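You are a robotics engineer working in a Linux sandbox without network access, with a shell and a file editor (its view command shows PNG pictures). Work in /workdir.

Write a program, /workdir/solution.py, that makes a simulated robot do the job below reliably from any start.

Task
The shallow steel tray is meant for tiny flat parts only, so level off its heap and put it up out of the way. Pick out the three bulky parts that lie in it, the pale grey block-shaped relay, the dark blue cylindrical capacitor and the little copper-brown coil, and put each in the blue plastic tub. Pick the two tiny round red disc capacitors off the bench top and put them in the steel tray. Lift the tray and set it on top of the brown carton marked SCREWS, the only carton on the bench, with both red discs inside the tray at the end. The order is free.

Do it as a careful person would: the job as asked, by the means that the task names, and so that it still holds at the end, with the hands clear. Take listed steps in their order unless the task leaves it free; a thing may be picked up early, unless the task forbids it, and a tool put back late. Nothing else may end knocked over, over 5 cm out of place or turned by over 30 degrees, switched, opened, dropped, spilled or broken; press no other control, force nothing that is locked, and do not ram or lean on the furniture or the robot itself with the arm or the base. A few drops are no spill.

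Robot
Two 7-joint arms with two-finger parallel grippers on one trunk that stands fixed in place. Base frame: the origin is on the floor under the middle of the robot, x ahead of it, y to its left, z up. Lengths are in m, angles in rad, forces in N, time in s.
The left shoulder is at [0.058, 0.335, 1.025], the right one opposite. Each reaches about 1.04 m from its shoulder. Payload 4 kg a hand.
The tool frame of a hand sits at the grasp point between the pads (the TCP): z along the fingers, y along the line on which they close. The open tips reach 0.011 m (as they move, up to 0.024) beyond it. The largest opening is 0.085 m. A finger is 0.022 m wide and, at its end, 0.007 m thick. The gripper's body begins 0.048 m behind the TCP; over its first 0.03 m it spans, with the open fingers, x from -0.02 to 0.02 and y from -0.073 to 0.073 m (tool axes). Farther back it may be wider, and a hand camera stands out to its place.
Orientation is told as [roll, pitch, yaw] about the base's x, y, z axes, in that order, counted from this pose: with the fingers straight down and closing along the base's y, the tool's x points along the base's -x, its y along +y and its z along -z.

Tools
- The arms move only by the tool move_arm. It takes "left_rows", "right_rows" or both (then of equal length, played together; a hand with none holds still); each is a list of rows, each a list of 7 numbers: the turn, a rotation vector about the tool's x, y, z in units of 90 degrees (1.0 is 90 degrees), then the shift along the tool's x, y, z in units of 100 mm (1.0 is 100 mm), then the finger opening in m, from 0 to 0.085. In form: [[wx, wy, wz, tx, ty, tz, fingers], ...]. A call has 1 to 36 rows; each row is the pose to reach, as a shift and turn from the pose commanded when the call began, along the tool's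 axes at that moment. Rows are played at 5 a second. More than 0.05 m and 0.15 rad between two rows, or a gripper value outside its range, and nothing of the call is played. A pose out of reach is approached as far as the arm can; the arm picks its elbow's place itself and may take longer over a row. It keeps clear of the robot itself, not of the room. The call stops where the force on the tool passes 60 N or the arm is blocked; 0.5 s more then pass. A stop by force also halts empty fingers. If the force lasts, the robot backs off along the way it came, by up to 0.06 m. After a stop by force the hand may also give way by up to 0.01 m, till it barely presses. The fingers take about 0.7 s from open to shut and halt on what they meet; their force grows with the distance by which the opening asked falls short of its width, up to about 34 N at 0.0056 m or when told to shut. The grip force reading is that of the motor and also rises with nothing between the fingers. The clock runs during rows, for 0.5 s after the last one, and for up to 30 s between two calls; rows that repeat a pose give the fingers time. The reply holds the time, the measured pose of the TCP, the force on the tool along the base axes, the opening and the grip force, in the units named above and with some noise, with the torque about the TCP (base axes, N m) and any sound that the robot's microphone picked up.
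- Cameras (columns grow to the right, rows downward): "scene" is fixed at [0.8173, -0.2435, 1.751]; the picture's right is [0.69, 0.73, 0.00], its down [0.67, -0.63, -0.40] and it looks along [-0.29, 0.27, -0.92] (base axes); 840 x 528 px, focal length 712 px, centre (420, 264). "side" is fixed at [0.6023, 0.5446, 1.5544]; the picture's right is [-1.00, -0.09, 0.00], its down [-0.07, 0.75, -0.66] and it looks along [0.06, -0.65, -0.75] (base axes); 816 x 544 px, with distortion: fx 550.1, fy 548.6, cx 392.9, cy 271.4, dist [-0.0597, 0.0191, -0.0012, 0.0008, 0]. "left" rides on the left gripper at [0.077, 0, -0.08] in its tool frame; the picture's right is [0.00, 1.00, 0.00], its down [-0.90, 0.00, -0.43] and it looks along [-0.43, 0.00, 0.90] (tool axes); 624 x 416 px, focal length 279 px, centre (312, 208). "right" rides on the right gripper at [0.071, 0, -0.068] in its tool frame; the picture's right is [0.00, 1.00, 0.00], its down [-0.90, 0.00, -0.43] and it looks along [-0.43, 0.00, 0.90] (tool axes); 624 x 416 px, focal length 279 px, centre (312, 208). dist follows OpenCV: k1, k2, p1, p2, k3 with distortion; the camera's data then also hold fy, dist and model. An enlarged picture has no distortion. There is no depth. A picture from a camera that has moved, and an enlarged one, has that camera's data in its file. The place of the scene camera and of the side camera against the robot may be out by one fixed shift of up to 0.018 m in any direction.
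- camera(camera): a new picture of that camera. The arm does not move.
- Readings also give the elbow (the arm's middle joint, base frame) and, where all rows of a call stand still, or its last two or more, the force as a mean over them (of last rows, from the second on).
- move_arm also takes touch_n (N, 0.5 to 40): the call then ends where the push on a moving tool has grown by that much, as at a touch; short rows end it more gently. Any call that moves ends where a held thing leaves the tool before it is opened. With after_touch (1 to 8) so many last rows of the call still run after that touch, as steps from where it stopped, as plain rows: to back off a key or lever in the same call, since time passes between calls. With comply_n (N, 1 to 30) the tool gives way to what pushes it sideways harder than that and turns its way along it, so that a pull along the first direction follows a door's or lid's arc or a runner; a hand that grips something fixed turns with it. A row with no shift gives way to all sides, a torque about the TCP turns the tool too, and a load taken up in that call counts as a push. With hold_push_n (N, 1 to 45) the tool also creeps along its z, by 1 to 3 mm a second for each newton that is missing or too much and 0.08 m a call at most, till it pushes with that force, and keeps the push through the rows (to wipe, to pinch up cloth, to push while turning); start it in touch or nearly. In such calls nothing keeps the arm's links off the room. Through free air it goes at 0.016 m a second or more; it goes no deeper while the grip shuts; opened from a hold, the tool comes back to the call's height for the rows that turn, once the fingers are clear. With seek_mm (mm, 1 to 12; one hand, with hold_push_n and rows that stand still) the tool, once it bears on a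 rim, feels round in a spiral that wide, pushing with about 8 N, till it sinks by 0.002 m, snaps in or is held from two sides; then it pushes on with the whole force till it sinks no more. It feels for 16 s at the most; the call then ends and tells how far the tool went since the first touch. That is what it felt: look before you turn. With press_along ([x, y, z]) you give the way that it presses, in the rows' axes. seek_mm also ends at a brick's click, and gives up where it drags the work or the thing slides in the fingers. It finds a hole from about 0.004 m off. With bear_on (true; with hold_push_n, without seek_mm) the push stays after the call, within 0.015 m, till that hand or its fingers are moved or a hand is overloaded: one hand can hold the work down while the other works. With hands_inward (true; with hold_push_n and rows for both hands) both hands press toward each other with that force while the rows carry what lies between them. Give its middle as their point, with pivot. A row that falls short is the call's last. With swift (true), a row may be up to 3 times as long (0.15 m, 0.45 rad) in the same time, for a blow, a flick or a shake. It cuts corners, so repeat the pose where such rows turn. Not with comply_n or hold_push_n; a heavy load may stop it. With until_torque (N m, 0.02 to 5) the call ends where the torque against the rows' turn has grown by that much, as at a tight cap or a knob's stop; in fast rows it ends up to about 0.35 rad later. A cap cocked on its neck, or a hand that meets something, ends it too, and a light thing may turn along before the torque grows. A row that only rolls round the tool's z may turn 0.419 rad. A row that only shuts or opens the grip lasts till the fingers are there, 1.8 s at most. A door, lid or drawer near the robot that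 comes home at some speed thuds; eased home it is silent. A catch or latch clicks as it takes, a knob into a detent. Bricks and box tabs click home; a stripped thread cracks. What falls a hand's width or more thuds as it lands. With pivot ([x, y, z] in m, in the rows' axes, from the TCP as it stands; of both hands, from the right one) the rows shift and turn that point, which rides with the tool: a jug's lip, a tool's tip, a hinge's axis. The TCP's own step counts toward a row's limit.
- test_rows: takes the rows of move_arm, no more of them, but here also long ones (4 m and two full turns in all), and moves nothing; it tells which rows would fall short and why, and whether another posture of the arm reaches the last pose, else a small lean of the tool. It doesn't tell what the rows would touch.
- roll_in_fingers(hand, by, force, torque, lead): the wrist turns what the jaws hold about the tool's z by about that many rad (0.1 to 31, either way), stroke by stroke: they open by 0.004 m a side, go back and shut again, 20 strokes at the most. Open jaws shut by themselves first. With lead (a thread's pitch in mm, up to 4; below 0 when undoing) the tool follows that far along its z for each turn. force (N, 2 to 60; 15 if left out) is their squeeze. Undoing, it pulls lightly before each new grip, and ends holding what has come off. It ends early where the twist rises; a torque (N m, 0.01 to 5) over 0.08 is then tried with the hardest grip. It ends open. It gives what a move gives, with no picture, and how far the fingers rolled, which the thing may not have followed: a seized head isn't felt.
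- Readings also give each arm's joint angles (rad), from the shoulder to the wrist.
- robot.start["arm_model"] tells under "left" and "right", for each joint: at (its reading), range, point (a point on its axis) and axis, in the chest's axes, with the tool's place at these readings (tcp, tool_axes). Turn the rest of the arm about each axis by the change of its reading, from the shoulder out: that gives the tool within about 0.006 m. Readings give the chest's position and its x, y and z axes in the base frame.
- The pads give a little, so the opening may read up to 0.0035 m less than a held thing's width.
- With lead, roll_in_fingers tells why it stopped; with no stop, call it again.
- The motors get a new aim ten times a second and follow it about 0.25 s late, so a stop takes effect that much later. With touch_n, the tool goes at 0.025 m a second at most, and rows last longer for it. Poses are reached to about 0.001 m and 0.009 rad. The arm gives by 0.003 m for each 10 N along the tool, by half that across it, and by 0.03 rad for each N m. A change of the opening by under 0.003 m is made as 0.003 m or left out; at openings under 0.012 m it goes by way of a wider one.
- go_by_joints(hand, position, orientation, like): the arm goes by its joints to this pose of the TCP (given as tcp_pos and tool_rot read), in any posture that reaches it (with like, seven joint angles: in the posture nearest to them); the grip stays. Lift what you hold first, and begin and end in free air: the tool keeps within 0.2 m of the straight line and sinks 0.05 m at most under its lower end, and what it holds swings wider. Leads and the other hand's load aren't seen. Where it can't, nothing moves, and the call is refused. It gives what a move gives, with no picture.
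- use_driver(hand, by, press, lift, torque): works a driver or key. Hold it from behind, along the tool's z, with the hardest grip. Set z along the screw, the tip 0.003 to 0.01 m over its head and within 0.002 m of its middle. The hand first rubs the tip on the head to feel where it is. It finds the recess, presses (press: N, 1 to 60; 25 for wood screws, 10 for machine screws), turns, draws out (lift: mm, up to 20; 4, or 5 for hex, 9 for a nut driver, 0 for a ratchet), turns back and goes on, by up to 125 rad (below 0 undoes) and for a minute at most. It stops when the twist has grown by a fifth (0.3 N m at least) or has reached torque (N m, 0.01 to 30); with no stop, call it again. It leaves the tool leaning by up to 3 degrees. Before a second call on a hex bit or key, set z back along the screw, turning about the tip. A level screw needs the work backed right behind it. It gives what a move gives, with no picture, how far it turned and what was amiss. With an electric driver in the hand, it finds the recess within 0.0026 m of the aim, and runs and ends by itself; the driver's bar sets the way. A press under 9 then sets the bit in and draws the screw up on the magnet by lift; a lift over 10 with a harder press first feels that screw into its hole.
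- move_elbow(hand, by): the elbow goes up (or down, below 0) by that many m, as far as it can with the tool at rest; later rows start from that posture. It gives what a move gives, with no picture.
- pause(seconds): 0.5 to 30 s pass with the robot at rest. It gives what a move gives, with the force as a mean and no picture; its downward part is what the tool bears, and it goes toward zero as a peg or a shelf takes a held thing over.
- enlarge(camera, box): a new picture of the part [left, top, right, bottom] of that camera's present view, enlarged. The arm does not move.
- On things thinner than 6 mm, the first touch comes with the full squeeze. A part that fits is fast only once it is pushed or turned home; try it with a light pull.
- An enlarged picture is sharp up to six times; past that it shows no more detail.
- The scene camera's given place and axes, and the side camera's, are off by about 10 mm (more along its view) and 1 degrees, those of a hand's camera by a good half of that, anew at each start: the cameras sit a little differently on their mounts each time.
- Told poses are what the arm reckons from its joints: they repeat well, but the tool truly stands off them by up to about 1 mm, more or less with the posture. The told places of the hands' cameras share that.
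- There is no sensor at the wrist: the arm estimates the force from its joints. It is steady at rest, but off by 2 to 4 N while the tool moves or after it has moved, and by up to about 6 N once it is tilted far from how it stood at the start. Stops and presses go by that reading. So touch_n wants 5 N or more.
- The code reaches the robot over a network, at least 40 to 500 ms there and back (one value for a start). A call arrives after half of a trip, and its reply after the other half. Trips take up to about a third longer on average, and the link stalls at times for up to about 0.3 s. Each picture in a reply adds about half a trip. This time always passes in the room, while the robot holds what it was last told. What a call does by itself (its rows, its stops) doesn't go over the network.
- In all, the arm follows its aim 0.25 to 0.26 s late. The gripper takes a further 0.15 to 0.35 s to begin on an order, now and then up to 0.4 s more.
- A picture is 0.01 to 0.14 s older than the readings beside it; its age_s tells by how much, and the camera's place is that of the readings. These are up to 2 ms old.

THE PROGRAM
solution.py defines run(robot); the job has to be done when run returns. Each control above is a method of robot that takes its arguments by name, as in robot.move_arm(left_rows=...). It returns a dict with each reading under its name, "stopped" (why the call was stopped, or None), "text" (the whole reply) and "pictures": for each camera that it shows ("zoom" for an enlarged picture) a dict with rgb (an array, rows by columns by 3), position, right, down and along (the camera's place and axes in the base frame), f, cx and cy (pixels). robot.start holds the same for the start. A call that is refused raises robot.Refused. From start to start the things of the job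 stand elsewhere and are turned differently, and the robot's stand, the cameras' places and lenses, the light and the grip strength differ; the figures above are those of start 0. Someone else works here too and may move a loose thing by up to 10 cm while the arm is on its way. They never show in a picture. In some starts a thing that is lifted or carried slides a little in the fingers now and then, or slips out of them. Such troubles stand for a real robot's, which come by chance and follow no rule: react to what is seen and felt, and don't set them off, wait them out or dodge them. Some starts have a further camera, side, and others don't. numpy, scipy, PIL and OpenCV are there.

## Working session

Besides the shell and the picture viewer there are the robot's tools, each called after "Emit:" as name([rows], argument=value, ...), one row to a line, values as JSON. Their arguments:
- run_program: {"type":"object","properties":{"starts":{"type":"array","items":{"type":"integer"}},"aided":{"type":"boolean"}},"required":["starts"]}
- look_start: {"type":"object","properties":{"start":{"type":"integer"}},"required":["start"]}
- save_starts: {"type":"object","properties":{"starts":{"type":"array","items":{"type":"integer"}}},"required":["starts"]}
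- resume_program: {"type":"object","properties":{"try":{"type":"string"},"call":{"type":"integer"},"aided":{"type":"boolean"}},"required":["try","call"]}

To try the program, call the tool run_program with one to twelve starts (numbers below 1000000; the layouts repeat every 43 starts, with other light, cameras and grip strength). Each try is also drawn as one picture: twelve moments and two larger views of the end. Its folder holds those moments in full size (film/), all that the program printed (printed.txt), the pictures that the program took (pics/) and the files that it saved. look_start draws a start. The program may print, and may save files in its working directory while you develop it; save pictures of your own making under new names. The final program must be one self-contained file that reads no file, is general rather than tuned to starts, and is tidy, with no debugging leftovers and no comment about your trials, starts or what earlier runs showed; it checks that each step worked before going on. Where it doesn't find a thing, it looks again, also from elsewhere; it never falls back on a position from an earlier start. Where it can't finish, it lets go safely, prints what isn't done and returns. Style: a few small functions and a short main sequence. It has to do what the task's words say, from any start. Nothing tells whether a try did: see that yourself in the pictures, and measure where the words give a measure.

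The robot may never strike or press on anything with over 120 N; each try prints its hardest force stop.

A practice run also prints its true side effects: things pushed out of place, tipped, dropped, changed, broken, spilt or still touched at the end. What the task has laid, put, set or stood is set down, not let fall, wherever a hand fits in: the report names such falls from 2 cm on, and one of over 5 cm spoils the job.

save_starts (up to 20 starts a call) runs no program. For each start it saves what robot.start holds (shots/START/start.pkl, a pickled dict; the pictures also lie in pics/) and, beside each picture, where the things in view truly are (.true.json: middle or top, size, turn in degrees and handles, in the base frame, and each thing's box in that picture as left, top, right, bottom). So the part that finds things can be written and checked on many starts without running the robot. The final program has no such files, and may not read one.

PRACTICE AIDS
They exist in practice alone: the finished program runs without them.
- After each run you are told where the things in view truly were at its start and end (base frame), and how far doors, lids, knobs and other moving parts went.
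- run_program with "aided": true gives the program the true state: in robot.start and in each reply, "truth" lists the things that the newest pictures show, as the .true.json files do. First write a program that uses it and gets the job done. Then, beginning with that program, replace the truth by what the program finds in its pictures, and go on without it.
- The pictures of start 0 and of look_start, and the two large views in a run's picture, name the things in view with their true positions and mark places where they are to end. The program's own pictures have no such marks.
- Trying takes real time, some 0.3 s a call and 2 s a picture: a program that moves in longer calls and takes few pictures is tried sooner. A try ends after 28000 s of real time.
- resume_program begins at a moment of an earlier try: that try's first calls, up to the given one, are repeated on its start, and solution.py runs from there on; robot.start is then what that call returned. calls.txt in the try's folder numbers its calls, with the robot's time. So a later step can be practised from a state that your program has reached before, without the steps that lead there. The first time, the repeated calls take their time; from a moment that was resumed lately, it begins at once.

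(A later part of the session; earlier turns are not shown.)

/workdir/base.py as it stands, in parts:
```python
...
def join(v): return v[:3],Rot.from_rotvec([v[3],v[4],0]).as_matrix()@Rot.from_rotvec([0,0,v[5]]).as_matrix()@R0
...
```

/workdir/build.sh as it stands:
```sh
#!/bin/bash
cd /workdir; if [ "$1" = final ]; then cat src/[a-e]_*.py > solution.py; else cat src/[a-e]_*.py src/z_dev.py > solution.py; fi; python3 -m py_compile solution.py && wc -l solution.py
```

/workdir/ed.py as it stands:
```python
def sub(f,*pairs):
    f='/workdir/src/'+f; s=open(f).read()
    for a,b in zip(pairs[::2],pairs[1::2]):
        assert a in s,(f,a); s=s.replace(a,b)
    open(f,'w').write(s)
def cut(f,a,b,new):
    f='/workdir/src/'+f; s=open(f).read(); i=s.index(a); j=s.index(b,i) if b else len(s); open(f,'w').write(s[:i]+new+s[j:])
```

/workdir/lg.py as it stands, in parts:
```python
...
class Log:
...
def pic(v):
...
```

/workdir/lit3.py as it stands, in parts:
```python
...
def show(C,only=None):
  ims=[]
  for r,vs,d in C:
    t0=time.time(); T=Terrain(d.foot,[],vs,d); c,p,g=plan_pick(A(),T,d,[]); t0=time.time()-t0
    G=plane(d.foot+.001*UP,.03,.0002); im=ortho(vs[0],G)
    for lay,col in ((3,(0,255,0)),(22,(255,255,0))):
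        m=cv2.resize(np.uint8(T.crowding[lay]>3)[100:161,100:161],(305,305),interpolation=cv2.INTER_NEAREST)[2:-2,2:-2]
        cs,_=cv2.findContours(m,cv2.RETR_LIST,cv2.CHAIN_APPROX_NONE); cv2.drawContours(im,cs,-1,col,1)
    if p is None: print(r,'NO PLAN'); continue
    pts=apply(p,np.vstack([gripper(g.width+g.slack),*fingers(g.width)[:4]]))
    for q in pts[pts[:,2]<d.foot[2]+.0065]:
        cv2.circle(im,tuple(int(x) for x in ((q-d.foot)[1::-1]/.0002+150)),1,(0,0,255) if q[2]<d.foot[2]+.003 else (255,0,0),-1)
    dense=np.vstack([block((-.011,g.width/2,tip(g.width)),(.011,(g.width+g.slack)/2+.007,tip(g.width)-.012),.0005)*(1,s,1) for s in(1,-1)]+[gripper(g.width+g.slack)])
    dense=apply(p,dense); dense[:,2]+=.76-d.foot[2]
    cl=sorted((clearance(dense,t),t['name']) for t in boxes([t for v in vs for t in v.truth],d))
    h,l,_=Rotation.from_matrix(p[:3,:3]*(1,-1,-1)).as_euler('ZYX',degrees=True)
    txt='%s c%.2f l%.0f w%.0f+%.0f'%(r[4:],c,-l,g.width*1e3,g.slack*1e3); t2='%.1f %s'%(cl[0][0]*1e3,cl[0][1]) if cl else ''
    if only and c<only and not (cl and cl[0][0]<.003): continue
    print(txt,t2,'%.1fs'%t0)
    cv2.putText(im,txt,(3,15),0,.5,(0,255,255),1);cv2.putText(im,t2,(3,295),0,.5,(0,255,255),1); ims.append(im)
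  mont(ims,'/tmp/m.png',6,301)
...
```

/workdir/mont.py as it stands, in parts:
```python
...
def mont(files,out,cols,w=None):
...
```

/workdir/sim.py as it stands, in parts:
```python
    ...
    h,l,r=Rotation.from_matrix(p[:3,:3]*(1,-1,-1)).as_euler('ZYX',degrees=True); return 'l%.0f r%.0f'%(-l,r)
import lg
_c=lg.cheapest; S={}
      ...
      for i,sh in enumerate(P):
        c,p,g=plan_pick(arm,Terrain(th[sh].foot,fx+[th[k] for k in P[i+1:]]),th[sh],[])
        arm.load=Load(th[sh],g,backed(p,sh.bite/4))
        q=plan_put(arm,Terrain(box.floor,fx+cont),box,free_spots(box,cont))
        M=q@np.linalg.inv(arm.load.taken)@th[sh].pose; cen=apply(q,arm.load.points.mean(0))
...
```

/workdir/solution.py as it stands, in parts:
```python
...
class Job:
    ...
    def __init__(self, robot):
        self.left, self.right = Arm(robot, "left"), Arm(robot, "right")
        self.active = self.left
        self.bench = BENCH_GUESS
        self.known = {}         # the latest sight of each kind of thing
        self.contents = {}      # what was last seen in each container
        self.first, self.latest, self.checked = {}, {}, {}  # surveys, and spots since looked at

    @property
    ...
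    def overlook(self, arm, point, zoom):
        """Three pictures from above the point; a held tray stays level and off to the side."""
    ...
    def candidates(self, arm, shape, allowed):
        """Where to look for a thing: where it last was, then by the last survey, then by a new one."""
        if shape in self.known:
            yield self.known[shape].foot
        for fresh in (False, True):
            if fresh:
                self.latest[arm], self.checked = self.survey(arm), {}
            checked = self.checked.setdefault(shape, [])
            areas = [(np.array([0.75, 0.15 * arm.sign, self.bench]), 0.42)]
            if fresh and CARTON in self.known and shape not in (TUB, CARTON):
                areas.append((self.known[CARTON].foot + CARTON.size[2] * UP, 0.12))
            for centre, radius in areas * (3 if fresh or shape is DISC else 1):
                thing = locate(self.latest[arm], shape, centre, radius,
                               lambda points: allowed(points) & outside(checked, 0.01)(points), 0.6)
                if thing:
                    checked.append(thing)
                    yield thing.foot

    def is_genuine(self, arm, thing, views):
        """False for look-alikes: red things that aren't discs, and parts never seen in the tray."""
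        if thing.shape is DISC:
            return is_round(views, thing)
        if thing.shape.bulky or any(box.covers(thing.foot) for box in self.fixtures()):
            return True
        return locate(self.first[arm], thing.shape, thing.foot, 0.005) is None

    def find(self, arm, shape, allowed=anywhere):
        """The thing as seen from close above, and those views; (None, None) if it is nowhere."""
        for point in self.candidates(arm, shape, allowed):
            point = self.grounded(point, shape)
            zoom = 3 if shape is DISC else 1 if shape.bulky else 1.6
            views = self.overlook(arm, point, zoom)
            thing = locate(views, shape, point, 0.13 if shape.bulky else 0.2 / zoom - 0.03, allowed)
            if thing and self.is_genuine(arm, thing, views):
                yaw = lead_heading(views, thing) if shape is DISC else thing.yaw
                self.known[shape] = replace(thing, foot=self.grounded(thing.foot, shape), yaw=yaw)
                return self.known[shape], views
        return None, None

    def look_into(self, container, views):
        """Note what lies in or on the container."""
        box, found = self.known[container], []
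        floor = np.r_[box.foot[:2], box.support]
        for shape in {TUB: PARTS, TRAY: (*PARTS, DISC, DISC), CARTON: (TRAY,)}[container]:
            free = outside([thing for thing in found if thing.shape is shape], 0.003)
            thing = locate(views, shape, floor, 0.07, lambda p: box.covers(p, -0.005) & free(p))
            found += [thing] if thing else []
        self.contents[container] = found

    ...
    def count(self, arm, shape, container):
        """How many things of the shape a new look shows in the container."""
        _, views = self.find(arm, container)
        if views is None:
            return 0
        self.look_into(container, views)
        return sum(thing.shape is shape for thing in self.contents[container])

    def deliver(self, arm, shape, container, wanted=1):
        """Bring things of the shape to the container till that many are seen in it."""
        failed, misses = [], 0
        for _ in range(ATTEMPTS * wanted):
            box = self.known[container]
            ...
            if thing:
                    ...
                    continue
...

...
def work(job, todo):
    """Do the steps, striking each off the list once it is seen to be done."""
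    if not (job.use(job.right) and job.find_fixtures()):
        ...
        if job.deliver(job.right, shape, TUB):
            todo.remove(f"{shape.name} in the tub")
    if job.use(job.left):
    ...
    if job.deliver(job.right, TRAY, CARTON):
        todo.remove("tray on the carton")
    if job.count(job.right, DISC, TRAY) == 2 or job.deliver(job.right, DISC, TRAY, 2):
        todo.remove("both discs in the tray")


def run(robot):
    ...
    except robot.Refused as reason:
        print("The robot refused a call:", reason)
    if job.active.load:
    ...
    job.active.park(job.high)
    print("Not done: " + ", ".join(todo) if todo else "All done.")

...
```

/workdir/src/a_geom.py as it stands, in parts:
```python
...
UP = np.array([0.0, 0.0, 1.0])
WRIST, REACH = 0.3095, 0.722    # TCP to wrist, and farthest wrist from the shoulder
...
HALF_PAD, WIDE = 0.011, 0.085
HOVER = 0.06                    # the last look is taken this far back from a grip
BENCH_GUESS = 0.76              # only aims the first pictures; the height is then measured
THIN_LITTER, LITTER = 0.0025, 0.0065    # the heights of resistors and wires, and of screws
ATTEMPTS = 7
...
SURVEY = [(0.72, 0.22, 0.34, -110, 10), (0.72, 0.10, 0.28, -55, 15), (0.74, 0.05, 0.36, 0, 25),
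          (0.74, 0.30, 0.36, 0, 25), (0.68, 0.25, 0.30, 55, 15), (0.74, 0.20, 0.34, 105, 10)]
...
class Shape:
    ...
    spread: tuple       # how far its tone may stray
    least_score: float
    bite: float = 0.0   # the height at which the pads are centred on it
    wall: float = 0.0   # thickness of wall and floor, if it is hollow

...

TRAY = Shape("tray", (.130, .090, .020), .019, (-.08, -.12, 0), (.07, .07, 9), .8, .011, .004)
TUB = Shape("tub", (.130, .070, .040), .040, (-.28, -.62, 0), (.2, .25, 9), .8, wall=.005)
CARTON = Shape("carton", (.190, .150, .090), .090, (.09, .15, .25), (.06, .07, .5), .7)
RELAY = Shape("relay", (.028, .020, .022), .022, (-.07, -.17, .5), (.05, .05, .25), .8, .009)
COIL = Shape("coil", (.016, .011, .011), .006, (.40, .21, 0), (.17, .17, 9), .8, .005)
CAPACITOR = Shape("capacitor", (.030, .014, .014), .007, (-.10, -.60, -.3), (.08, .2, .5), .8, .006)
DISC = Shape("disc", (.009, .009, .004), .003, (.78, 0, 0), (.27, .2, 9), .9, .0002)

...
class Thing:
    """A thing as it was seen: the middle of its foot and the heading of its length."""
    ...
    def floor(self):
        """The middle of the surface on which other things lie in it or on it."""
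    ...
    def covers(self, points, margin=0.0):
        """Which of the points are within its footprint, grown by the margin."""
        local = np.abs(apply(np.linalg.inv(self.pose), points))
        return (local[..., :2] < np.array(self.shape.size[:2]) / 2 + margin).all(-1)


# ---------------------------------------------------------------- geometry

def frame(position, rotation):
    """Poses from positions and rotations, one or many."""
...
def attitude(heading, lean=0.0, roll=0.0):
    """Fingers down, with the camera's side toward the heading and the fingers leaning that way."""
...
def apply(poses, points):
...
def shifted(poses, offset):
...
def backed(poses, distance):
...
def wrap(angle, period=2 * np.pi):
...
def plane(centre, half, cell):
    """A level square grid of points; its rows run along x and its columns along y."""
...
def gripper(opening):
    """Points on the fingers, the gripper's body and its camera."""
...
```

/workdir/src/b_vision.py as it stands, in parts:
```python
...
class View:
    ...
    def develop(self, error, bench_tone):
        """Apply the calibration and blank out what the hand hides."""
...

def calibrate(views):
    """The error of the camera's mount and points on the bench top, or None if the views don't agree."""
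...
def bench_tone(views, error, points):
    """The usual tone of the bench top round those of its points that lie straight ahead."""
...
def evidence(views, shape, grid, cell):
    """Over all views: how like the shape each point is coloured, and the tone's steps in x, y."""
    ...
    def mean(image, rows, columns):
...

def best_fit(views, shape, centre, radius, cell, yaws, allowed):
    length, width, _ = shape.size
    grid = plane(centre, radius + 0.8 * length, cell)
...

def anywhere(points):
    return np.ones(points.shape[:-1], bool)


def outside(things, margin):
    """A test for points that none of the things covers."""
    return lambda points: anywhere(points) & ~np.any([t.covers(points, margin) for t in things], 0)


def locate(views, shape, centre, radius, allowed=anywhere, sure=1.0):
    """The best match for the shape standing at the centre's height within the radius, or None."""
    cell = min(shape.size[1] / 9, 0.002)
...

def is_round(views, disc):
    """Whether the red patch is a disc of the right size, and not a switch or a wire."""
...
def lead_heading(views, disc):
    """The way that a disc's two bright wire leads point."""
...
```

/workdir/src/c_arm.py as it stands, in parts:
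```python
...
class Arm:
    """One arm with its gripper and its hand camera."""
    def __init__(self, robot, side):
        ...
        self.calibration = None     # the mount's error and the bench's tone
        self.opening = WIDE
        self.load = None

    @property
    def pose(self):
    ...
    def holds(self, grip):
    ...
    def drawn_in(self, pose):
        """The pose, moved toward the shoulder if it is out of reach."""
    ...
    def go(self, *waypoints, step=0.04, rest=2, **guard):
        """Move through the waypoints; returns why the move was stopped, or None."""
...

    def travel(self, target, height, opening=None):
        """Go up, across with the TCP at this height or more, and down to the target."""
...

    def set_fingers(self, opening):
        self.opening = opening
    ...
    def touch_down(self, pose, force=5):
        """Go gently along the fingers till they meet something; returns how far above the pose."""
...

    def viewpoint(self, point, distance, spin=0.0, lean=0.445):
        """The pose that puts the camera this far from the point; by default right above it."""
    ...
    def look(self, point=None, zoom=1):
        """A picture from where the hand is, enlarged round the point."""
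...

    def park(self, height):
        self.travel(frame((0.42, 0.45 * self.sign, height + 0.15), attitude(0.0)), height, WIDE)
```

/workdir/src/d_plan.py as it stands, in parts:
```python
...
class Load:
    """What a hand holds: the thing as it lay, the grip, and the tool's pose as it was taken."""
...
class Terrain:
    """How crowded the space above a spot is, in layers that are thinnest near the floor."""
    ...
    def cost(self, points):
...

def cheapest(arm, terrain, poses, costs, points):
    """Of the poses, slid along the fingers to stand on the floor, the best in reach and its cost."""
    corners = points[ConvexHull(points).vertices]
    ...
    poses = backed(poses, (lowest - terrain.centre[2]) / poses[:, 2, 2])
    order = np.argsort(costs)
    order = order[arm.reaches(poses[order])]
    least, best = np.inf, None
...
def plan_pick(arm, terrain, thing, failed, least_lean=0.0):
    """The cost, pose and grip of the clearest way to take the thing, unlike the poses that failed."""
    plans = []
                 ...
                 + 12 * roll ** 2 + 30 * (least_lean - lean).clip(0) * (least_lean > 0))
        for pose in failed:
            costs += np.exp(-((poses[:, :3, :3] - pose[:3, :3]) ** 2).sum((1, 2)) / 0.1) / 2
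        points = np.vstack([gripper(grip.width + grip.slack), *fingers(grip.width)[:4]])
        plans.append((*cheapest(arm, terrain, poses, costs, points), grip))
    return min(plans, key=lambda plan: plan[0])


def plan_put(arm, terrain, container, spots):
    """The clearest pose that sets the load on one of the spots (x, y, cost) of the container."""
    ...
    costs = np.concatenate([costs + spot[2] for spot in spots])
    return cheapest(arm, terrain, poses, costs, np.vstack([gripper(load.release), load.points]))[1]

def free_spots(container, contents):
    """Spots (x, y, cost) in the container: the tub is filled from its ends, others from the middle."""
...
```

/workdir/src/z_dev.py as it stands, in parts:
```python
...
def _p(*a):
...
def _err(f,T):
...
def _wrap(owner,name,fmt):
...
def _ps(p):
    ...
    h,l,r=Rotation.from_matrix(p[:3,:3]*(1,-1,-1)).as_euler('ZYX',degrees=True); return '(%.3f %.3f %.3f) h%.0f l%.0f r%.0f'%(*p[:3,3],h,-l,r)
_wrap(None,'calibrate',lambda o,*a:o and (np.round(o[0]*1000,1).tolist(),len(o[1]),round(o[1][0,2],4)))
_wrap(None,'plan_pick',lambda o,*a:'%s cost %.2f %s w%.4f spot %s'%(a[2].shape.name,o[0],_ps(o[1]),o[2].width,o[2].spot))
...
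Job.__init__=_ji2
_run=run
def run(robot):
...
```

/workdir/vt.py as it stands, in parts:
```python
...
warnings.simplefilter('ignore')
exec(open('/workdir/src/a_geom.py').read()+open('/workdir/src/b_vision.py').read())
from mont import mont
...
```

View /tmp/m.png

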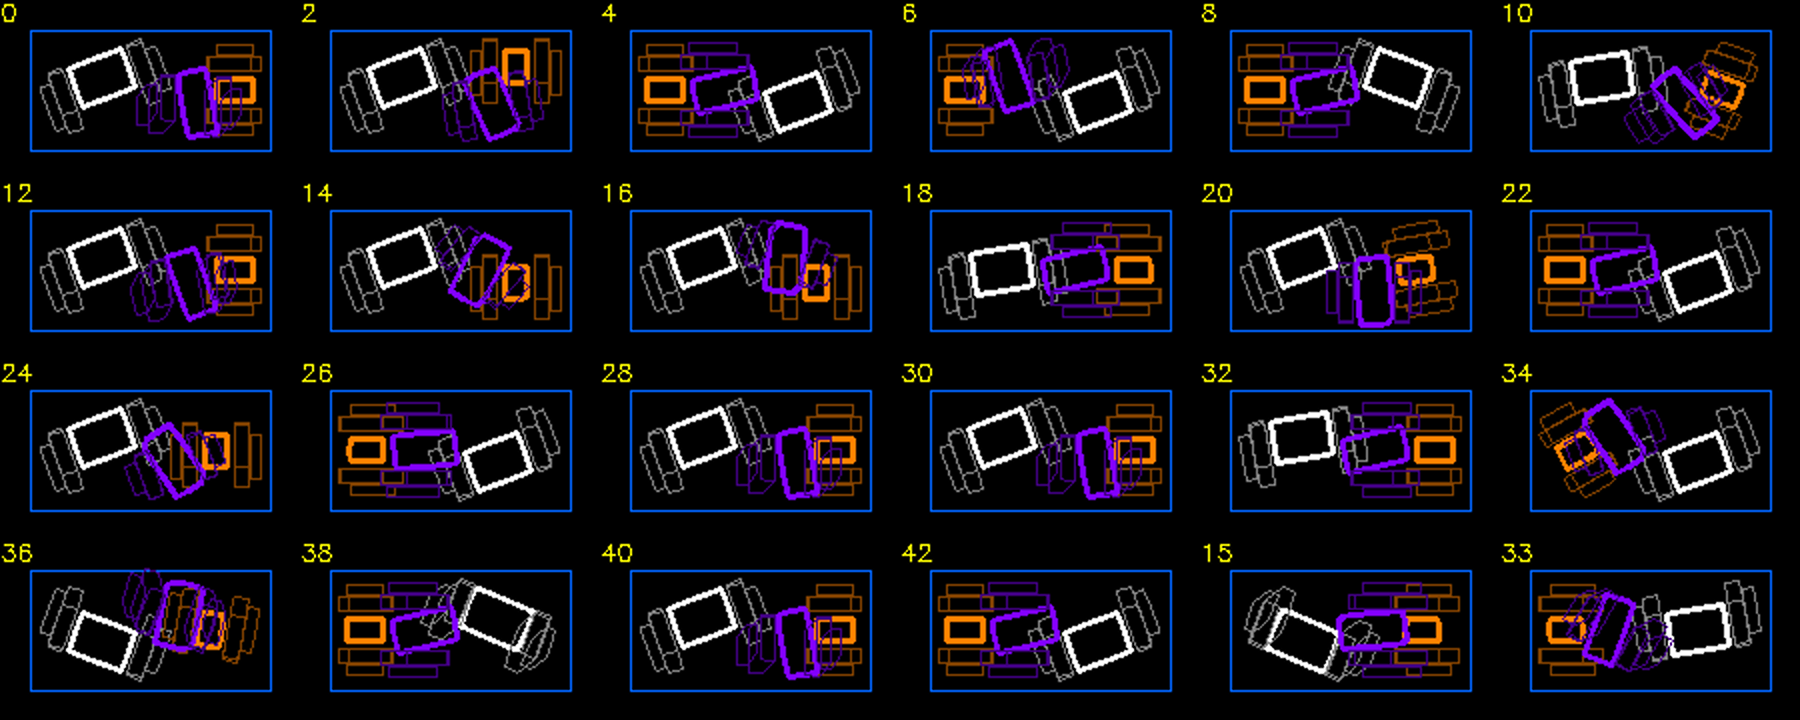

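```bash
cd /workdir && grep -A4 -E 'r0.13 +tub' runs/013_start20/dev.txt | grep capacitor | cut -c1-90 | tail -4; grep -h 'carton' runs/013_start{1,3,12,11,20}/dev.txt | grep -E '^ +v' | awk '{print $1,$2,$3,$4,$5,$(NF-2)}' | sed 's/v[0-9]*//' | sort | uniq -c | sort -k2,3 | head -40
cat > src/e_job.py <<'E'


# ---------------------------------------------------------------- the job

PARTS = (RELAY, COIL, CAPACITOR)
MAY_HOLD = {TUB: PARTS, TRAY: (*PARTS, DISC, DISC), CARTON: (TRAY,)}


class Scene:
    """What is known about the bench, and the ways of looking at it with the arm in use."""

    def __init__(self, robot):
        self.left, self.right = Arm(robot, "left"), Arm(robot, "right")
        self.arm = self.left
        self.known = {}         # the latest sight of each kind of thing
        self.contents = {container: [] for container in MAY_HOLD}
        self.first_survey, self.last_survey = {}, {}
        self.followed_up = []   # the matches in the last survey that have had a close look

    def fixtures(self, but=None):
        return [thing for shape, thing in self.known.items() if shape.bulky and shape is not but]

    def grounded(self, thing):
        """The thing, standing on whatever is under it."""
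        under = [box.floor[2] for box in self.fixtures(thing.shape) if box.covers(thing.foot)
                 and (not thing.shape.bulky or thing.shape in MAY_HOLD[box.shape])]
        return replace(thing, foot=np.r_[thing.foot[:2], max(under, default=self.arm.bench)])

    def use(self, arm):
        """Change to this arm, and calibrate its camera if it is new to the job."""
        if arm is not self.arm:
            self.arm.park()
            self.arm = arm
        if not arm.calibration:
            self.first_survey[arm] = self.last_survey[arm] = arm.calibrate()
        return arm.calibration is not None

    def candidates(self, shape, allowed):
        """Where to look for a thing: where it last was, then by the last survey, then by a new one."""
        arm = self.arm
        if shape in self.known:
            yield self.known[shape]
        for fresh in (False, True):
            areas = [(np.array([0.75, 0.15 * arm.sign, arm.bench]), 0.42)]
            if fresh:
                self.last_survey[arm], self.followed_up = arm.survey(), []
                areas += [(box.floor, 0.12) for box in self.fixtures() if shape is not CARTON
                          and box.shape is CARTON]
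            for centre, radius in areas:
                found = matches(self.last_survey[arm], shape, centre, radius, allowed,
                                self.followed_up, sure=0.6)
                yield from itertools.islice(found, 7 if shape is DISC else 3 if fresh else 1)

    def is_genuine(self, thing, views):
        """False for look-alikes: red things that aren't discs, and parts never seen in the tray."""
        if thing.shape is DISC:
            return is_round(views, thing)
        if thing.shape.bulky or any(box.covers(thing.foot) for box in self.fixtures(CARTON)):
            return True
        return not locate(self.first_survey[self.arm], thing.shape, thing.foot, 0.005, sure=0.6)

    def find(self, shape, allowed=anywhere):
        """The thing as seen from close above, and those views; (None, None) if it is nowhere."""
        for guess in self.candidates(shape, allowed):
            point = self.grounded(guess).foot
            views = self.arm.overlook(point, shape.zoom)
            found = matches(views, shape, point, min(0.2 / shape.zoom - 0.03, 0.13), allowed, [])
            for thing in itertools.islice(found, 3):
                if self.is_genuine(thing, views):
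                    yaw = lead_heading(views, thing) if shape is DISC else thing.yaw
                    self.known[shape] = self.grounded(replace(thing, yaw=yaw))
                    return self.known[shape], views
        return None, None

    def look_into(self, container, views):
        """Note what lies in or on the container."""
        box, found = self.known[container], []
        for shape in MAY_HOLD[container]:
            free = outside(found, 0.003)
            thing = locate(views, shape, box.floor, 0.08, lambda p: box.covers(p, -0.005) & free(p),
                           sure=0.78 if container is TUB else 1)
            found += [thing] if thing else []
        self.contents[container] = found

    def count(self, shape, container):
        """How many things of the shape a new look shows in the container."""
        _, views = self.find(container)
        if views is None:
            return 0
        self.look_into(container, views)
        return sum(thing.shape is shape for thing in self.contents[container])


def confirm(arm, thing):
    """One more look from where the hand is: the thing as it lies now, or None if it has moved."""
    shape = thing.shape
    views = [arm.look(thing.foot, shape.zoom)]
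    if shape.bulky:
        here = best_fit(views, shape, thing.foot, 0.005, 0.002, [thing.yaw])
        rival = best_fit(views, shape, thing.foot, 0.11, 0.002, thing.yaw + np.linspace(-.6, .6, 9))
        return thing if here.score > max(0.25, rival.score - 0.25) else None
    seen = locate(views, shape, thing.foot, 0.02, sure=0.8)
    if seen and np.linalg.norm(seen.foot - thing.foot) < 0.004:
        if shape is DISC or abs(wrap(seen.yaw - thing.yaw, np.pi)) < 0.2:
            return replace(thing, foot=seen.foot)
    return None


def plan_among_neighbours(scene, thing, views, failed):
    """A pose and a grip for the thing that keep clear of all that the views show."""
    arm, least_lean = scene.arm, 0.0
    tray = scene.known[TRAY]
    if thing.shape is TRAY:
        far = np.linalg.norm((scene.known[CARTON].foot - arm.shoulder)[:2])
        least_lean = np.arcsin(np.clip((far - 0.68) / WRIST, 0, 0.6))
    elif tray.covers(thing.foot, 0.1) and (tray := locate(views, TRAY, tray.foot, 0.11)):
        scene.known[TRAY] = tray
        scene.look_into(TRAY, views)
    thing = scene.grounded(thing)
    others = scene.fixtures(thing.shape)
    others += [part for part in scene.contents[TRAY]
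               if thing.shape is TRAY or not part.covers(thing.foot)]
    terrain = Terrain(thing.foot + thing.shape.wall * UP, others, views, thing)
    return plan_pick(arm, terrain, thing, failed, least_lean)


def pick(scene, thing, views, failed):
    """Try once to take the thing; returns whether it is held."""
    arm = scene.arm
    pose, grip = plan_among_neighbours(scene, thing, views, failed)
    if pose is None:
        return False
    failed.append(pose)
    arm.travel(backed(pose, HOVER), opening=grip.width + grip.slack)
    if seen := confirm(arm, thing):
        arm.take(scene.grounded(seen), grip, shifted(pose, seen.foot - thing.foot))
    return arm.load is not None


def set_down(scene, box, failed, trusted):
    """Try once to set the load down; it is let go only on the container's floor."""
    arm, shape, contents = scene.arm, scene.arm.load.thing.shape, scene.contents[box.shape]
    terrain = Terrain(box.floor, scene.fixtures(shape) + contents)
    pose = plan_put(arm, terrain, box, free_spots(box, contents), failed)
    if pose is None:
        return
    way = np.linspace(arm.pose[:3, 3], pose[:3, 3], 20)
    past_carton = scene.known[CARTON].covers(way, 0.07).any()
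    arm.travel(backed(pose, HOVER), HIGH if past_carton else LOW)
    if arm.load and (trusted or confirm(arm, box)):
        above = arm.touch_down(pose, 9 if shape is TRAY else 5)
        if not -0.005 < above < 0.012 * (1 + len(failed)):
            failed.append(pose)
        elif arm.load and (trusted or confirm(arm, box)):
            arm.let_go(arm.load.release)


def put(scene, container):
    """Set the load down in the container, looking for that again if it seems to have moved."""
    arm, load, failed, trusted = scene.arm, scene.arm.load, [], False
    for _ in range(4):
        box = scene.known[container]
        if arm.load:
            set_down(scene, box, failed, trusted)
        if arm.load:
            scene.count(load.thing.shape, container)
            trusted = np.linalg.norm(scene.known[container].foot - box.foot) < 0.01
    arm.put_back()
    scene.known[load.thing.shape] = replace(load.thing, foot=arm.left_at)


def deliver(scene, shape, container, wanted=1):
    """Bring things of the shape to the container till that many are seen in it."""
    failed, misses, there = [], 0, 0
    for _ in range(ATTEMPTS * wanted):
        elsewhere = outside([scene.known[container]], -0.02 if shape is TRAY else 0)
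        thing, views = scene.find(shape, elsewhere)
        if thing:
            if not pick(scene, thing, views, failed):
                continue
            put(scene, container)
            failed.clear()
        before, there = there, scene.count(shape, container)
        misses += thing is None
        if there >= wanted or misses == 2:
            break
        if there > before:
            scene.known.pop(shape, None)
    return there >= wanted


def work(scene, todo):
    """Do the steps, striking each off the list once it is seen to be done."""
    if not (scene.use(scene.right) and all(scene.find(shape)[0] for shape in (CARTON, TUB, TRAY))):
        return
    for shape in PARTS:
        scene.known[shape] = Thing(shape, scene.known[TRAY].floor)
        if deliver(scene, shape, TUB):
            todo.remove(f"{shape.name} in the tub")
    if scene.use(scene.left):
        deliver(scene, DISC, TRAY, 2)
    scene.use(scene.right)
    if deliver(scene, TRAY, CARTON):
        todo.remove("tray on the carton")
    if scene.count(DISC, TRAY) == 2 or deliver(scene, DISC, TRAY, 2):
        todo.remove("both discs in the tray")


def run(robot):
    warnings.simplefilter("ignore", RuntimeWarning)     # unseen points are NaN on purpose
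    scene = Scene(robot)
    todo = [f"{shape.name} in the tub" for shape in PARTS]
    todo += ["both discs in the tray", "tray on the carton"]
    try:
        work(scene, todo)
    except robot.Refused as reason:
        print("The robot refused a call:", reason)
    scene.arm.put_back()
    scene.arm.park()
    print("Not done: " + ", ".join(todo) if todo else "All done.")
E
python3 - <<'E'
from ed import *
sub('a_geom.py',"    least_score: float\n","    least_score: float\n    zoom: float = 1.0   # of the close looks\n",
".8, .011, .004)",".8, 1, .011, .004)","(.06, .07, .5), .7)","(.06, .07, .5), .42)",".8, .009)",".8, 1.6, .009)",".8, .005)",".8, 1.6, .005)",".8, .006)",".8, 1.6, .006)",".9, .0002)",".9, 3, .0002)",
"BENCH_GUESS =","HIGH, LOW = 0.15, 0.09          # heights of travel above the bench: over the carton, over the rest\nBENCH_GUESS =")
cut('b_vision.py','def best_fit','    length, width, _ = shape.size','''def anywhere(points):
    return np.ones(points.shape[:-1], bool)


def outside(things, margin):
    """A test for points that none of the things covers."""
    return lambda points: anywhere(points) & ~np.any([t.covers(points, margin) for t in things], 0)


def best_fit(views, shape, centre, radius, cell, yaws, allowed=anywhere):
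''')
s=open('src/b_vision.py').read(); i=s.rindex('def anywhere'); j=s.index('def locate'); open('src/b_vision.py','w').write(s[:i]+s[j:])
sub('b_vision.py','def is_round','''def matches(views, shape, centre, radius, allowed, seen, sure=1.0):
    """Matches for the shape, best first; each is added to those seen, which are left out."""
    def unseen(points):
        return allowed(points) & outside([t for t in seen if t.shape is shape], 0.008)(points)

    while thing := locate(views, shape, centre, radius, unseen, sure):
        seen.append(thing)
        yield thing


def is_round''','def calibrate(views)','def fit_mount(views)')
sub('c_arm.py',"""        self.opening = WIDE
        self.load = None
""","""        self.bench = BENCH_GUESS
        self.opening = WIDE
        self.load = None
        self.left_at = None         # where the last load was let go or lost
""","""                self.load = None
                return "the load is gone"
""","""                self.forget_load()
                return "the load is gone"
""")
cut('c_arm.py','    def travel','    def set_fingers','''    def travel(self, target, height=HIGH, opening=None):
        """Go up, across with the TCP at least this high above the bench, and down to the target."""
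        up, over = (self.drawn_in(shifted(pose, max(self.bench + height - pose[2, 3], 0) * UP))
                    for pose in (self.pose, target))
        if self.load or opening in (None, self.opening):
            return self.go(up, over, self.drawn_in(target), step=0.02 if self.load else 0.04)
        self.go(up, rest=0)
        self.opening = opening
        return self.go(over, rest=3) or self.go(self.drawn_in(target))

    def park(self):
        self.travel(frame((0.42, 0.45 * self.sign, self.bench + 0.3), attitude(0.0)), opening=WIDE)

''')
cut('c_arm.py','    def park(self, height)',None,'''    def overlook(self, point, zoom):
        """Three pictures from above the point; a held tray stays level and off to the side."""
        above, spread = self.viewpoint(point, 0.26), 0.025
        if self.load and self.load.thing.shape is TRAY:
            offset = (point - self.pose[:3, 3]) * (1, 1, 0) + 0.05 * UP
            above, spread = shifted(self.pose, offset), 0.07
        views = []
        for offset in ((0, -1, 0), (0, 1, 0), (-1.8, 0, 0)):
            self.travel(shifted(above, spread * np.array(offset)), opening=WIDE)
            views.append(self.look(point, zoom))
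        return views

    def survey(self, nearer=0.0):
        """Wide pictures of this arm's side of the bench, from several sides."""
        views = []
        for x, y, distance, spin, lean in SURVEY:
            point = np.array([x - nearer, y * self.sign, self.bench])
            self.travel(self.viewpoint(point, distance, *np.radians([spin * self.sign, lean])),
                        opening=WIDE)
            views.append(self.look())
        return views

    def calibrate(self):
        """Survey the bench till the camera's mount and the bench's height are known."""
        views = []
        for nearer in (0, 0.03, -0.03):
            views += self.survey(nearer)
            if result := fit_mount(views):
                error, points = result
                self.calibration, self.bench = (error, bench_tone(views, error, points)), points[0, 2]
                return [view.develop(*self.calibration) for view in views]
        return []
''')
sub('c_arm.py','    def viewpoint','''    def take(self, thing, grip, pose):
        """Feel for the floor beside the thing, grip it and lift it a little; let go if that fails."""
        if self.touch_down(pose) < 0.006:
            self.go(backed(self.pose, -0.0005 if thing.shape is DISC else thing.shape.bite / 4))
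            self.set_fingers(grip.squeeze)
            if self.holds(grip):
                self.load = Load(thing, grip, self.pose)
                self.go(self.drawn_in(shifted(self.pose, 0.015 * UP)), step=0.005)
        if not self.load:
            self.let_go(grip.width + grip.slack)

    def forget_load(self):
        if self.load:
            self.left_at, self.load = apply(self.pose, self.load.points.mean(0)), None

    def let_go(self, opening):
        self.forget_load()
        self.set_fingers(opening)
        self.go(backed(self.pose, 0.045), step=0.015, rest=0)

    def put_back(self):
        """Return the load, if there is one, to where it was taken from."""
        if load := self.load:
            self.travel(backed(load.taken, HOVER))
            self.touch_down(load.taken)
            self.let_go(load.release)

    def viewpoint''')
sub('d_plan.py',"def cheapest(arm, terrain, poses, costs, points):","def cheapest(arm, terrain, poses, costs, points, failed):",
"    order = np.argsort(costs)\n","""    for pose in failed:
        difference = (poses - pose)[:, :3] * (3, 3, 3, 70)
        costs = costs + np.exp(-(difference ** 2).sum((1, 2))) / 2
    order = np.argsort(costs)
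""","""        for pose in failed:
            costs += np.exp(-((poses[:, :3, :3] - pose[:3, :3]) ** 2).sum((1, 2)) / 0.1) / 2
""","","costs, points), grip))\n    return min(plans, key=lambda plan: plan[0])","costs, points, failed), grip))\n    return min(plans, key=lambda plan: plan[0])[1:]",
"The cost, pose and grip of the clearest way to take the thing, unlike the poses that failed.","The pose and grip of the clearest way to take the thing.",
'"""Of the poses, slid along the fingers to stand on the floor, the best in reach and its cost."""','"""Slide the poses down to the floor; the cost and pose of the best that is in reach and new."""',
"def plan_put(arm, terrain, container, spots):","def plan_put(arm, terrain, container, spots, failed):",
"    return cheapest(arm, terrain, poses, costs, np.vstack([gripper(load.release), load.points]))[1]",
"""    way_in = [load.points - (0, 0, back) for back in (0, 0.015, 0.03)]
    return cheapest(arm, terrain, poses, costs, np.vstack([gripper(load.release), *way_in]), failed)[1]""")
cut('z_dev.py',"_wrap(None,'calibrate'","_run=run",'''_wrap(None,'fit_mount',lambda o,*a:o and (np.round(o[0]*1000,1).tolist(),len(o[1]),round(float(o[1][0,2]),4)))
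_ch=cheapest
def cheapest(*a):
    o=_ch(*a); _S['c']=o[0]; _S['m']=min(_S.get('m',99),o[0]); return o
_wrap(None,'plan_pick',lambda o,*a:'%s cost %.2f %s w%.4f+%.4f spot %s'%(a[2].shape.name,_S.pop('m'),_ps(o[0]),o[1].width,o[1].slack,o[1].spot))
_wrap(None,'plan_put',lambda o,*a:'cost %.2f %s'%(_S.pop('m'),_ps(o)))
_wrap(None,'is_round',lambda o,*a:o or 'no')
_wrap(None,'lead_heading',lambda o,v,d:_err(replace(d,yaw=o),[t for w in v for t in w.truth]))
_wrap(Arm,'touch_down',lambda o,s,*a:'%.1f mm F%s'%(o*1000,s.reading[s.side+'_force']))
_wrap(Arm,'set_fingers',lambda o,s,w:'%.4f -> %.4f f%.0f'%(w,s.width,s.reading[s.side+'_grip_force']))
_wrap(None,'pick',lambda o,s,t,*a:t.shape.name+(' HELD %.4f'%s.arm.width if o else ' FAILED'))
_bf=best_fit
def best_fit(*a):
    o=_bf(*a); _S['bf']=_S.get('bf',[])[-1:]+[o.score]; return o
_wrap(None,'confirm',lambda o,arm,t:'%s %s %.2f %.2f'%(t.shape.name,'MOVED' if o is None else np.round((o.foot-t.foot)[:2]*1000,1),*_S['bf']))
_wrap(Arm,'survey',lambda o,*a:'')
_wrap(Scene,'count',lambda o,s,sh,c:'%s in %s: %d'%(sh.name,c.name,o))
_wrap(None,'deliver',lambda o,s,sh,*a:'%s %s ========'%(sh.name,o))
_fl=Arm.forget_load
def _fl2(s):
    if s.load and not s.holds(s.load.grip): _p('      !! LOST',s.load.thing.shape.name,_S['r'].n,_ps(s.pose),s.width)
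    _fl(s)
Arm.forget_load=_fl2
_ji=Scene.__init__
def _ji2(s,r): _ji(s,r); _S['job']=s
Scene.__init__=_ji2
''')
E
sed -i 's/c,p,g=plan_pick(A(),T,d,\[\])/p,g=plan_pick(A(),T,d,[]); c=S.pop("m")/; s/^HS=.*/S={}; _c=lg.cheapest\ndef ch(*a):\n    o=_c(*a); S["c"]=o[0]; S["m"]=min(S.get("m",99),o[0]); return o\nlg.cheapest=ch/' lit3.py
python3 - <<'E'
s=open('/workdir/sim.py').read()
i=s.index('import lg'); j=s.index('ims=[]')
s=s[:i]+s[j:]
s=s.replace("c,p,g=plan_pick(arm,Terrain(th[sh].foot,fx+[th[k] for k in P[i+1:]]),th[sh],[])","S.pop('m',0); p,g=plan_pick(arm,Terrain(th[sh].foot,fx+[th[k] for k in P[i+1:]]),th[sh],[]); c=S.pop('m')").replace("free_spots(box,cont))","free_spots(box,cont),[])")
open('/workdir/sim.py','w').write(s)
E
python3 sim.py 0 10 14 20 36 15; python3 lit3.py 3 013_start20; ./build.sh; python3 -m pyflakes solution.py 2>/dev/null | head
```

```text
    v57+3 r0.07 no capacitor 0.77 @(0.637 -0.060 0.764 131) err(-0.6 0.5 -3)
[159 258s] count capacitor in tub: 0 cpu 0.7
    v75+3 r0.07 no capacitor 0.80 @(0.637 -0.060 0.764 131) err(-0.2 0.5 -3)
[195 308s] count capacitor in tub: 0 cpu 0.8
      1 +3 r0.13 carton 0.72 @(0.740 err(0.5
      1 +3 r0.13 carton 0.87 @(0.624 err(1.0
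      1 +3 r0.13 carton 1.02 @(0.702 err(1.5
      1 +3 r0.13 carton 1.11 @(0.602 err(0.5
      1 +3 r0.13 carton 1.15 @(0.782 err(1.0
      1 +3 r0.13 carton 1.26 @(0.740 err(0.5
      1 +3 r0.13 carton 1.38 @(0.623 err(0.0
      1 +3 r0.13 no carton 0.51 err(-108.0
      1 +3 r0.13 no carton 0.53 err(-45.0
      1 +3 r0.13 no carton 0.54 err(-45.0
      1 +3 r0.13 no carton 0.58 err(1.0
      1 +3 r0.13 no carton 0.59 err(1.0
      1 +3 r0.13 no carton 0.61 err(1.0
      1 +3 r0.13 no carton 0.64 err(-2.0
      1 +3 r0.13 no carton 0.65 err(-2.0
      1 +3 r0.13 no carton 0.66 err(-2.5
      2 +3 r0.13 no carton 0.54 err(-45.5
      2 +3 r0.13 no carton 0.58 err(-93.0
      2 +3 r0.13 no carton 0.66 err(-2.0
      3 +3 r0.13 no carton 0.66 err(1.5
      5 +3 r0.13 no carton 0.60 err(1.0
      1 +6 r0.42 carton 0.48 @(0.667 err(-114.0
      1 +6 r0.42 carton 0.48 @(0.668 err(-113.5
      1 +6 r0.42 carton 0.49 @(0.667 err(-114.0
      1 +6 r0.42 carton 0.64 @(0.602 err(0.5
      1 +6 r0.42 carton 1.02 @(0.602 err(0.5
      1 +6 r0.42 carton 1.08 @(0.781 err(0.5
      1 +6 r0.42 carton 1.10 @(0.740 err(0.5
      1 +6 r0.42 carton 1.25 @(0.623 err(0.0
      1 +6 r0.42 no carton 0.25 err(-85.0
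      1 +6 r0.42 no carton 0.26 err(-21.5
      1 +6 r0.42 no carton 0.26 err(-85.0
      1 +6 r0.42 no carton 0.34 err(26.0
      1 +6 r0.42 no carton 0.38 err(-104.0
      1 +6 r0.42 no carton 0.41 err(0.0
      2 +6 r0.42 carton 0.58 @(0.782 err(0.5
      2 +6 r0.42 carton 0.63 @(0.602 err(0.5
      2 +6 r0.42 carton 0.65 @(0.602 err(0.5
      2 +6 r0.42 carton 0.86 @(0.702 err(1.0
      2 +6 r0.42 no carton 0.35 err(40.5
0 0.2/0.5 t0 0.0/0.2 t10 0.9/0.1 t13 1.2s
10 0.2/0.5 t0 0.0/0.3 t10 0.9/0.5 t20 1.2s
14 0.2/0.5 t0 0.0/0.3 t0 0.9/0.4 t22 1.3s
20 0.2/0.5 t0 0.0/0.3 t0 1.2/0.6 t22 1.1s
36 0.2/0.5 t0 0.0/0.4 t0 1.1/2.1 t13 1.0s
15 0.2/0.6 t10 0.0/0.3 t0 1.1/1.2 t13 0.9s
start20 c3.48 l42 w9+4 2.1 resistor 0.6s
1036 solution.py
```

```bash
cd /workdir && grep -h 'carton' runs/013_start1/dev.txt | grep -E '^ +v' | head -5 | cut -c1-90; python3 - <<'E'
from lg import *
L=Log('013_start1'); 
ids=[r[0] for r in L.d['locate'] if r[1]=='carton' and len(r[0])==3]
print(ids[:3]); a=ids[0]; b=ids[1]
ims=[pic(L[i]) for i in (a[0],b[0],b[2])]
for v in (a,b):
    e=evidence(L[v],CARTON,plane(np.array([.781,-.2,.85]),.2,.002),.002)[...,0]; ims.append(cv2.resize(cv2.applyColorMap(np.uint8(e.clip(0,1)*255),2),(624,416)))
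mont(ims,'/tmp/m.png',5,380)
E
```

```text
    v0+6 r0.42    carton 1.08 @(0.781 -0.266 0.759 9) err(0.5 0.5 0)
    v6+3 r0.13    carton 1.15 @(0.782 -0.266 0.759 9) err(1.0 0.5 0)
    v75+3 r0.13 no carton 0.66 @(0.779 -0.266 0.759 9) err(-2.0 0.0 0)
    v0+6 r0.42 no carton 0.38 @(0.677 -0.284 0.759 12) err(-104.0 -17.5 3)
    v78+6 r0.42    carton 0.57 @(0.782 -0.266 0.759 9) err(0.5 0.5 0)
[[6, 7, 8], [75, 76, 77], [84, 85, 86]]
```

View /tmp/m.png

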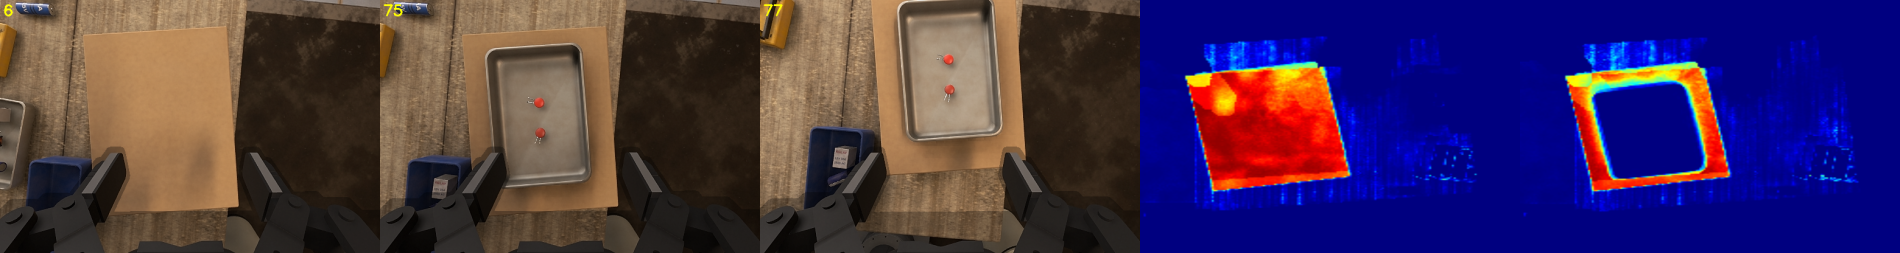

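```bash
cd /workdir && for s in 1 3 12; do echo $s; grep -h 'carton' runs/013_start$s/dev.txt | grep -E '^ +v' | sed -n 2,9p | cut -c1-90; done
```

```text
1
    v6+3 r0.13    carton 1.15 @(0.782 -0.266 0.759 9) err(1.0 0.5 0)
    v75+3 r0.13 no carton 0.66 @(0.779 -0.266 0.759 9) err(-2.0 0.0 0)
    v0+6 r0.42 no carton 0.38 @(0.677 -0.284 0.759 12) err(-104.0 -17.5 3)
    v78+6 r0.42    carton 0.57 @(0.782 -0.266 0.759 9) err(0.5 0.5 0)
    v84+3 r0.13 no carton 0.66 @(0.779 -0.266 0.759 9) err(-2.5 0.0 0)
    v78+6 r0.42    carton 0.49 @(0.667 -0.270 0.759 90) err(-114.0 -4.0 81)
    v87+3 r0.13 no carton 0.58 @(0.688 -0.270 0.759 0) err(-93.0 -3.5 -9)
    v78+6 r0.42 no carton 0.26 @(0.760 -0.155 0.759 14) err(-21.5 111.0 5)
3
    v6+3 r0.13    carton 1.02 @(0.702 -0.262 0.760 3) err(1.5 0.0 -0)
    v107+3 r0.13 no carton 0.54 @(0.656 -0.264 0.760 2) err(-45.0 -2.0 -1)
    v0+6 r0.42    carton 0.86 @(0.702 -0.262 0.760 3) err(1.0 0.5 -0)
    v110+3 r0.13 no carton 0.54 @(0.655 -0.264 0.760 3) err(-45.5 -2.0 -0)
    v113+6 r0.42 no carton 0.40 @(0.701 -0.262 0.760 3) err(0.0 0.0 -0)
    v113+6 r0.42 no carton 0.40 @(0.701 -0.262 0.760 3) err(0.0 0.0 -0)
    v113+6 r0.42 no carton 0.40 @(0.701 -0.262 0.760 3) err(0.0 0.0 -0)
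    v128+3 r0.13 no carton 0.54 @(0.655 -0.264 0.760 3) err(-45.5 -2.0 -0)
12
    v6+3 r0.13    carton 1.11 @(0.602 -0.190 0.761 97) err(0.5 -1.0 0)
    v72+3 r0.13 no carton 0.60 @(0.602 -0.190 0.761 97) err(1.0 -1.0 0)
    v0+6 r0.42 no carton 0.34 @(0.627 -0.292 0.761 178) err(26.0 -103.0 81)
    v75+6 r0.42    carton 0.64 @(0.602 -0.189 0.761 97) err(0.5 0.0 -0)
    v81+3 r0.13 no carton 0.59 @(0.602 -0.190 0.761 97) err(1.0 -1.0 0)
    v75+6 r0.42 no carton 0.33 @(0.642 -0.296 0.761 16) err(40.5 -107.5 -81)
    v75+6 r0.42 no carton 0.33 @(0.642 -0.296 0.761 16) err(40.5 -107.5 -81)
    v93+3 r0.13 no carton 0.60 @(0.602 -0.190 0.761 97) err(1.0 -1.0 0)
```

```bash
cd /workdir && python3 - <<'E'
from ed import *
sub('a_geom.py',"(.06, .07, .5), .42)","(.06, .07, .5), .65)",'''        return (local[..., :2] < np.array(self.shape.size[:2]) / 2 + margin).all(-1)
''','''        return (local[..., :2] < np.array(self.shape.size[:2]) / 2 + margin).all(-1)

    def takes(self, shape, points):
        """At which of the points a thing of that shape would be well in it or on it."""
        return self.covers(points, -shape.size[1] / 4)
''')
sub('e_job.py',"lambda p: box.covers(p, -0.005) & free(p)","lambda p: box.takes(shape, p) & free(p)",
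'''        elsewhere = outside([scene.known[container]], -0.02 if shape is TRAY else 0)
        thing, views = scene.find(shape, elsewhere)
''','''        thing, views = scene.find(shape, lambda points: ~scene.known[container].takes(shape, points))
''',
'''        _, views = self.find(container)
        if views is None:
            return 0
        self.look_into(container, views)
        return sum(''','''        if container is CARTON and not self.arm.load:   # a tray on top would hide too much of it
            views = self.arm.overlook(self.known[CARTON].foot, CARTON.zoom)
        elif not (views := self.find(container)[1]):
            return 0
        self.look_into(container, views)
        return sum(''')
E
./build.sh
```

```text
1040 solution.py
```

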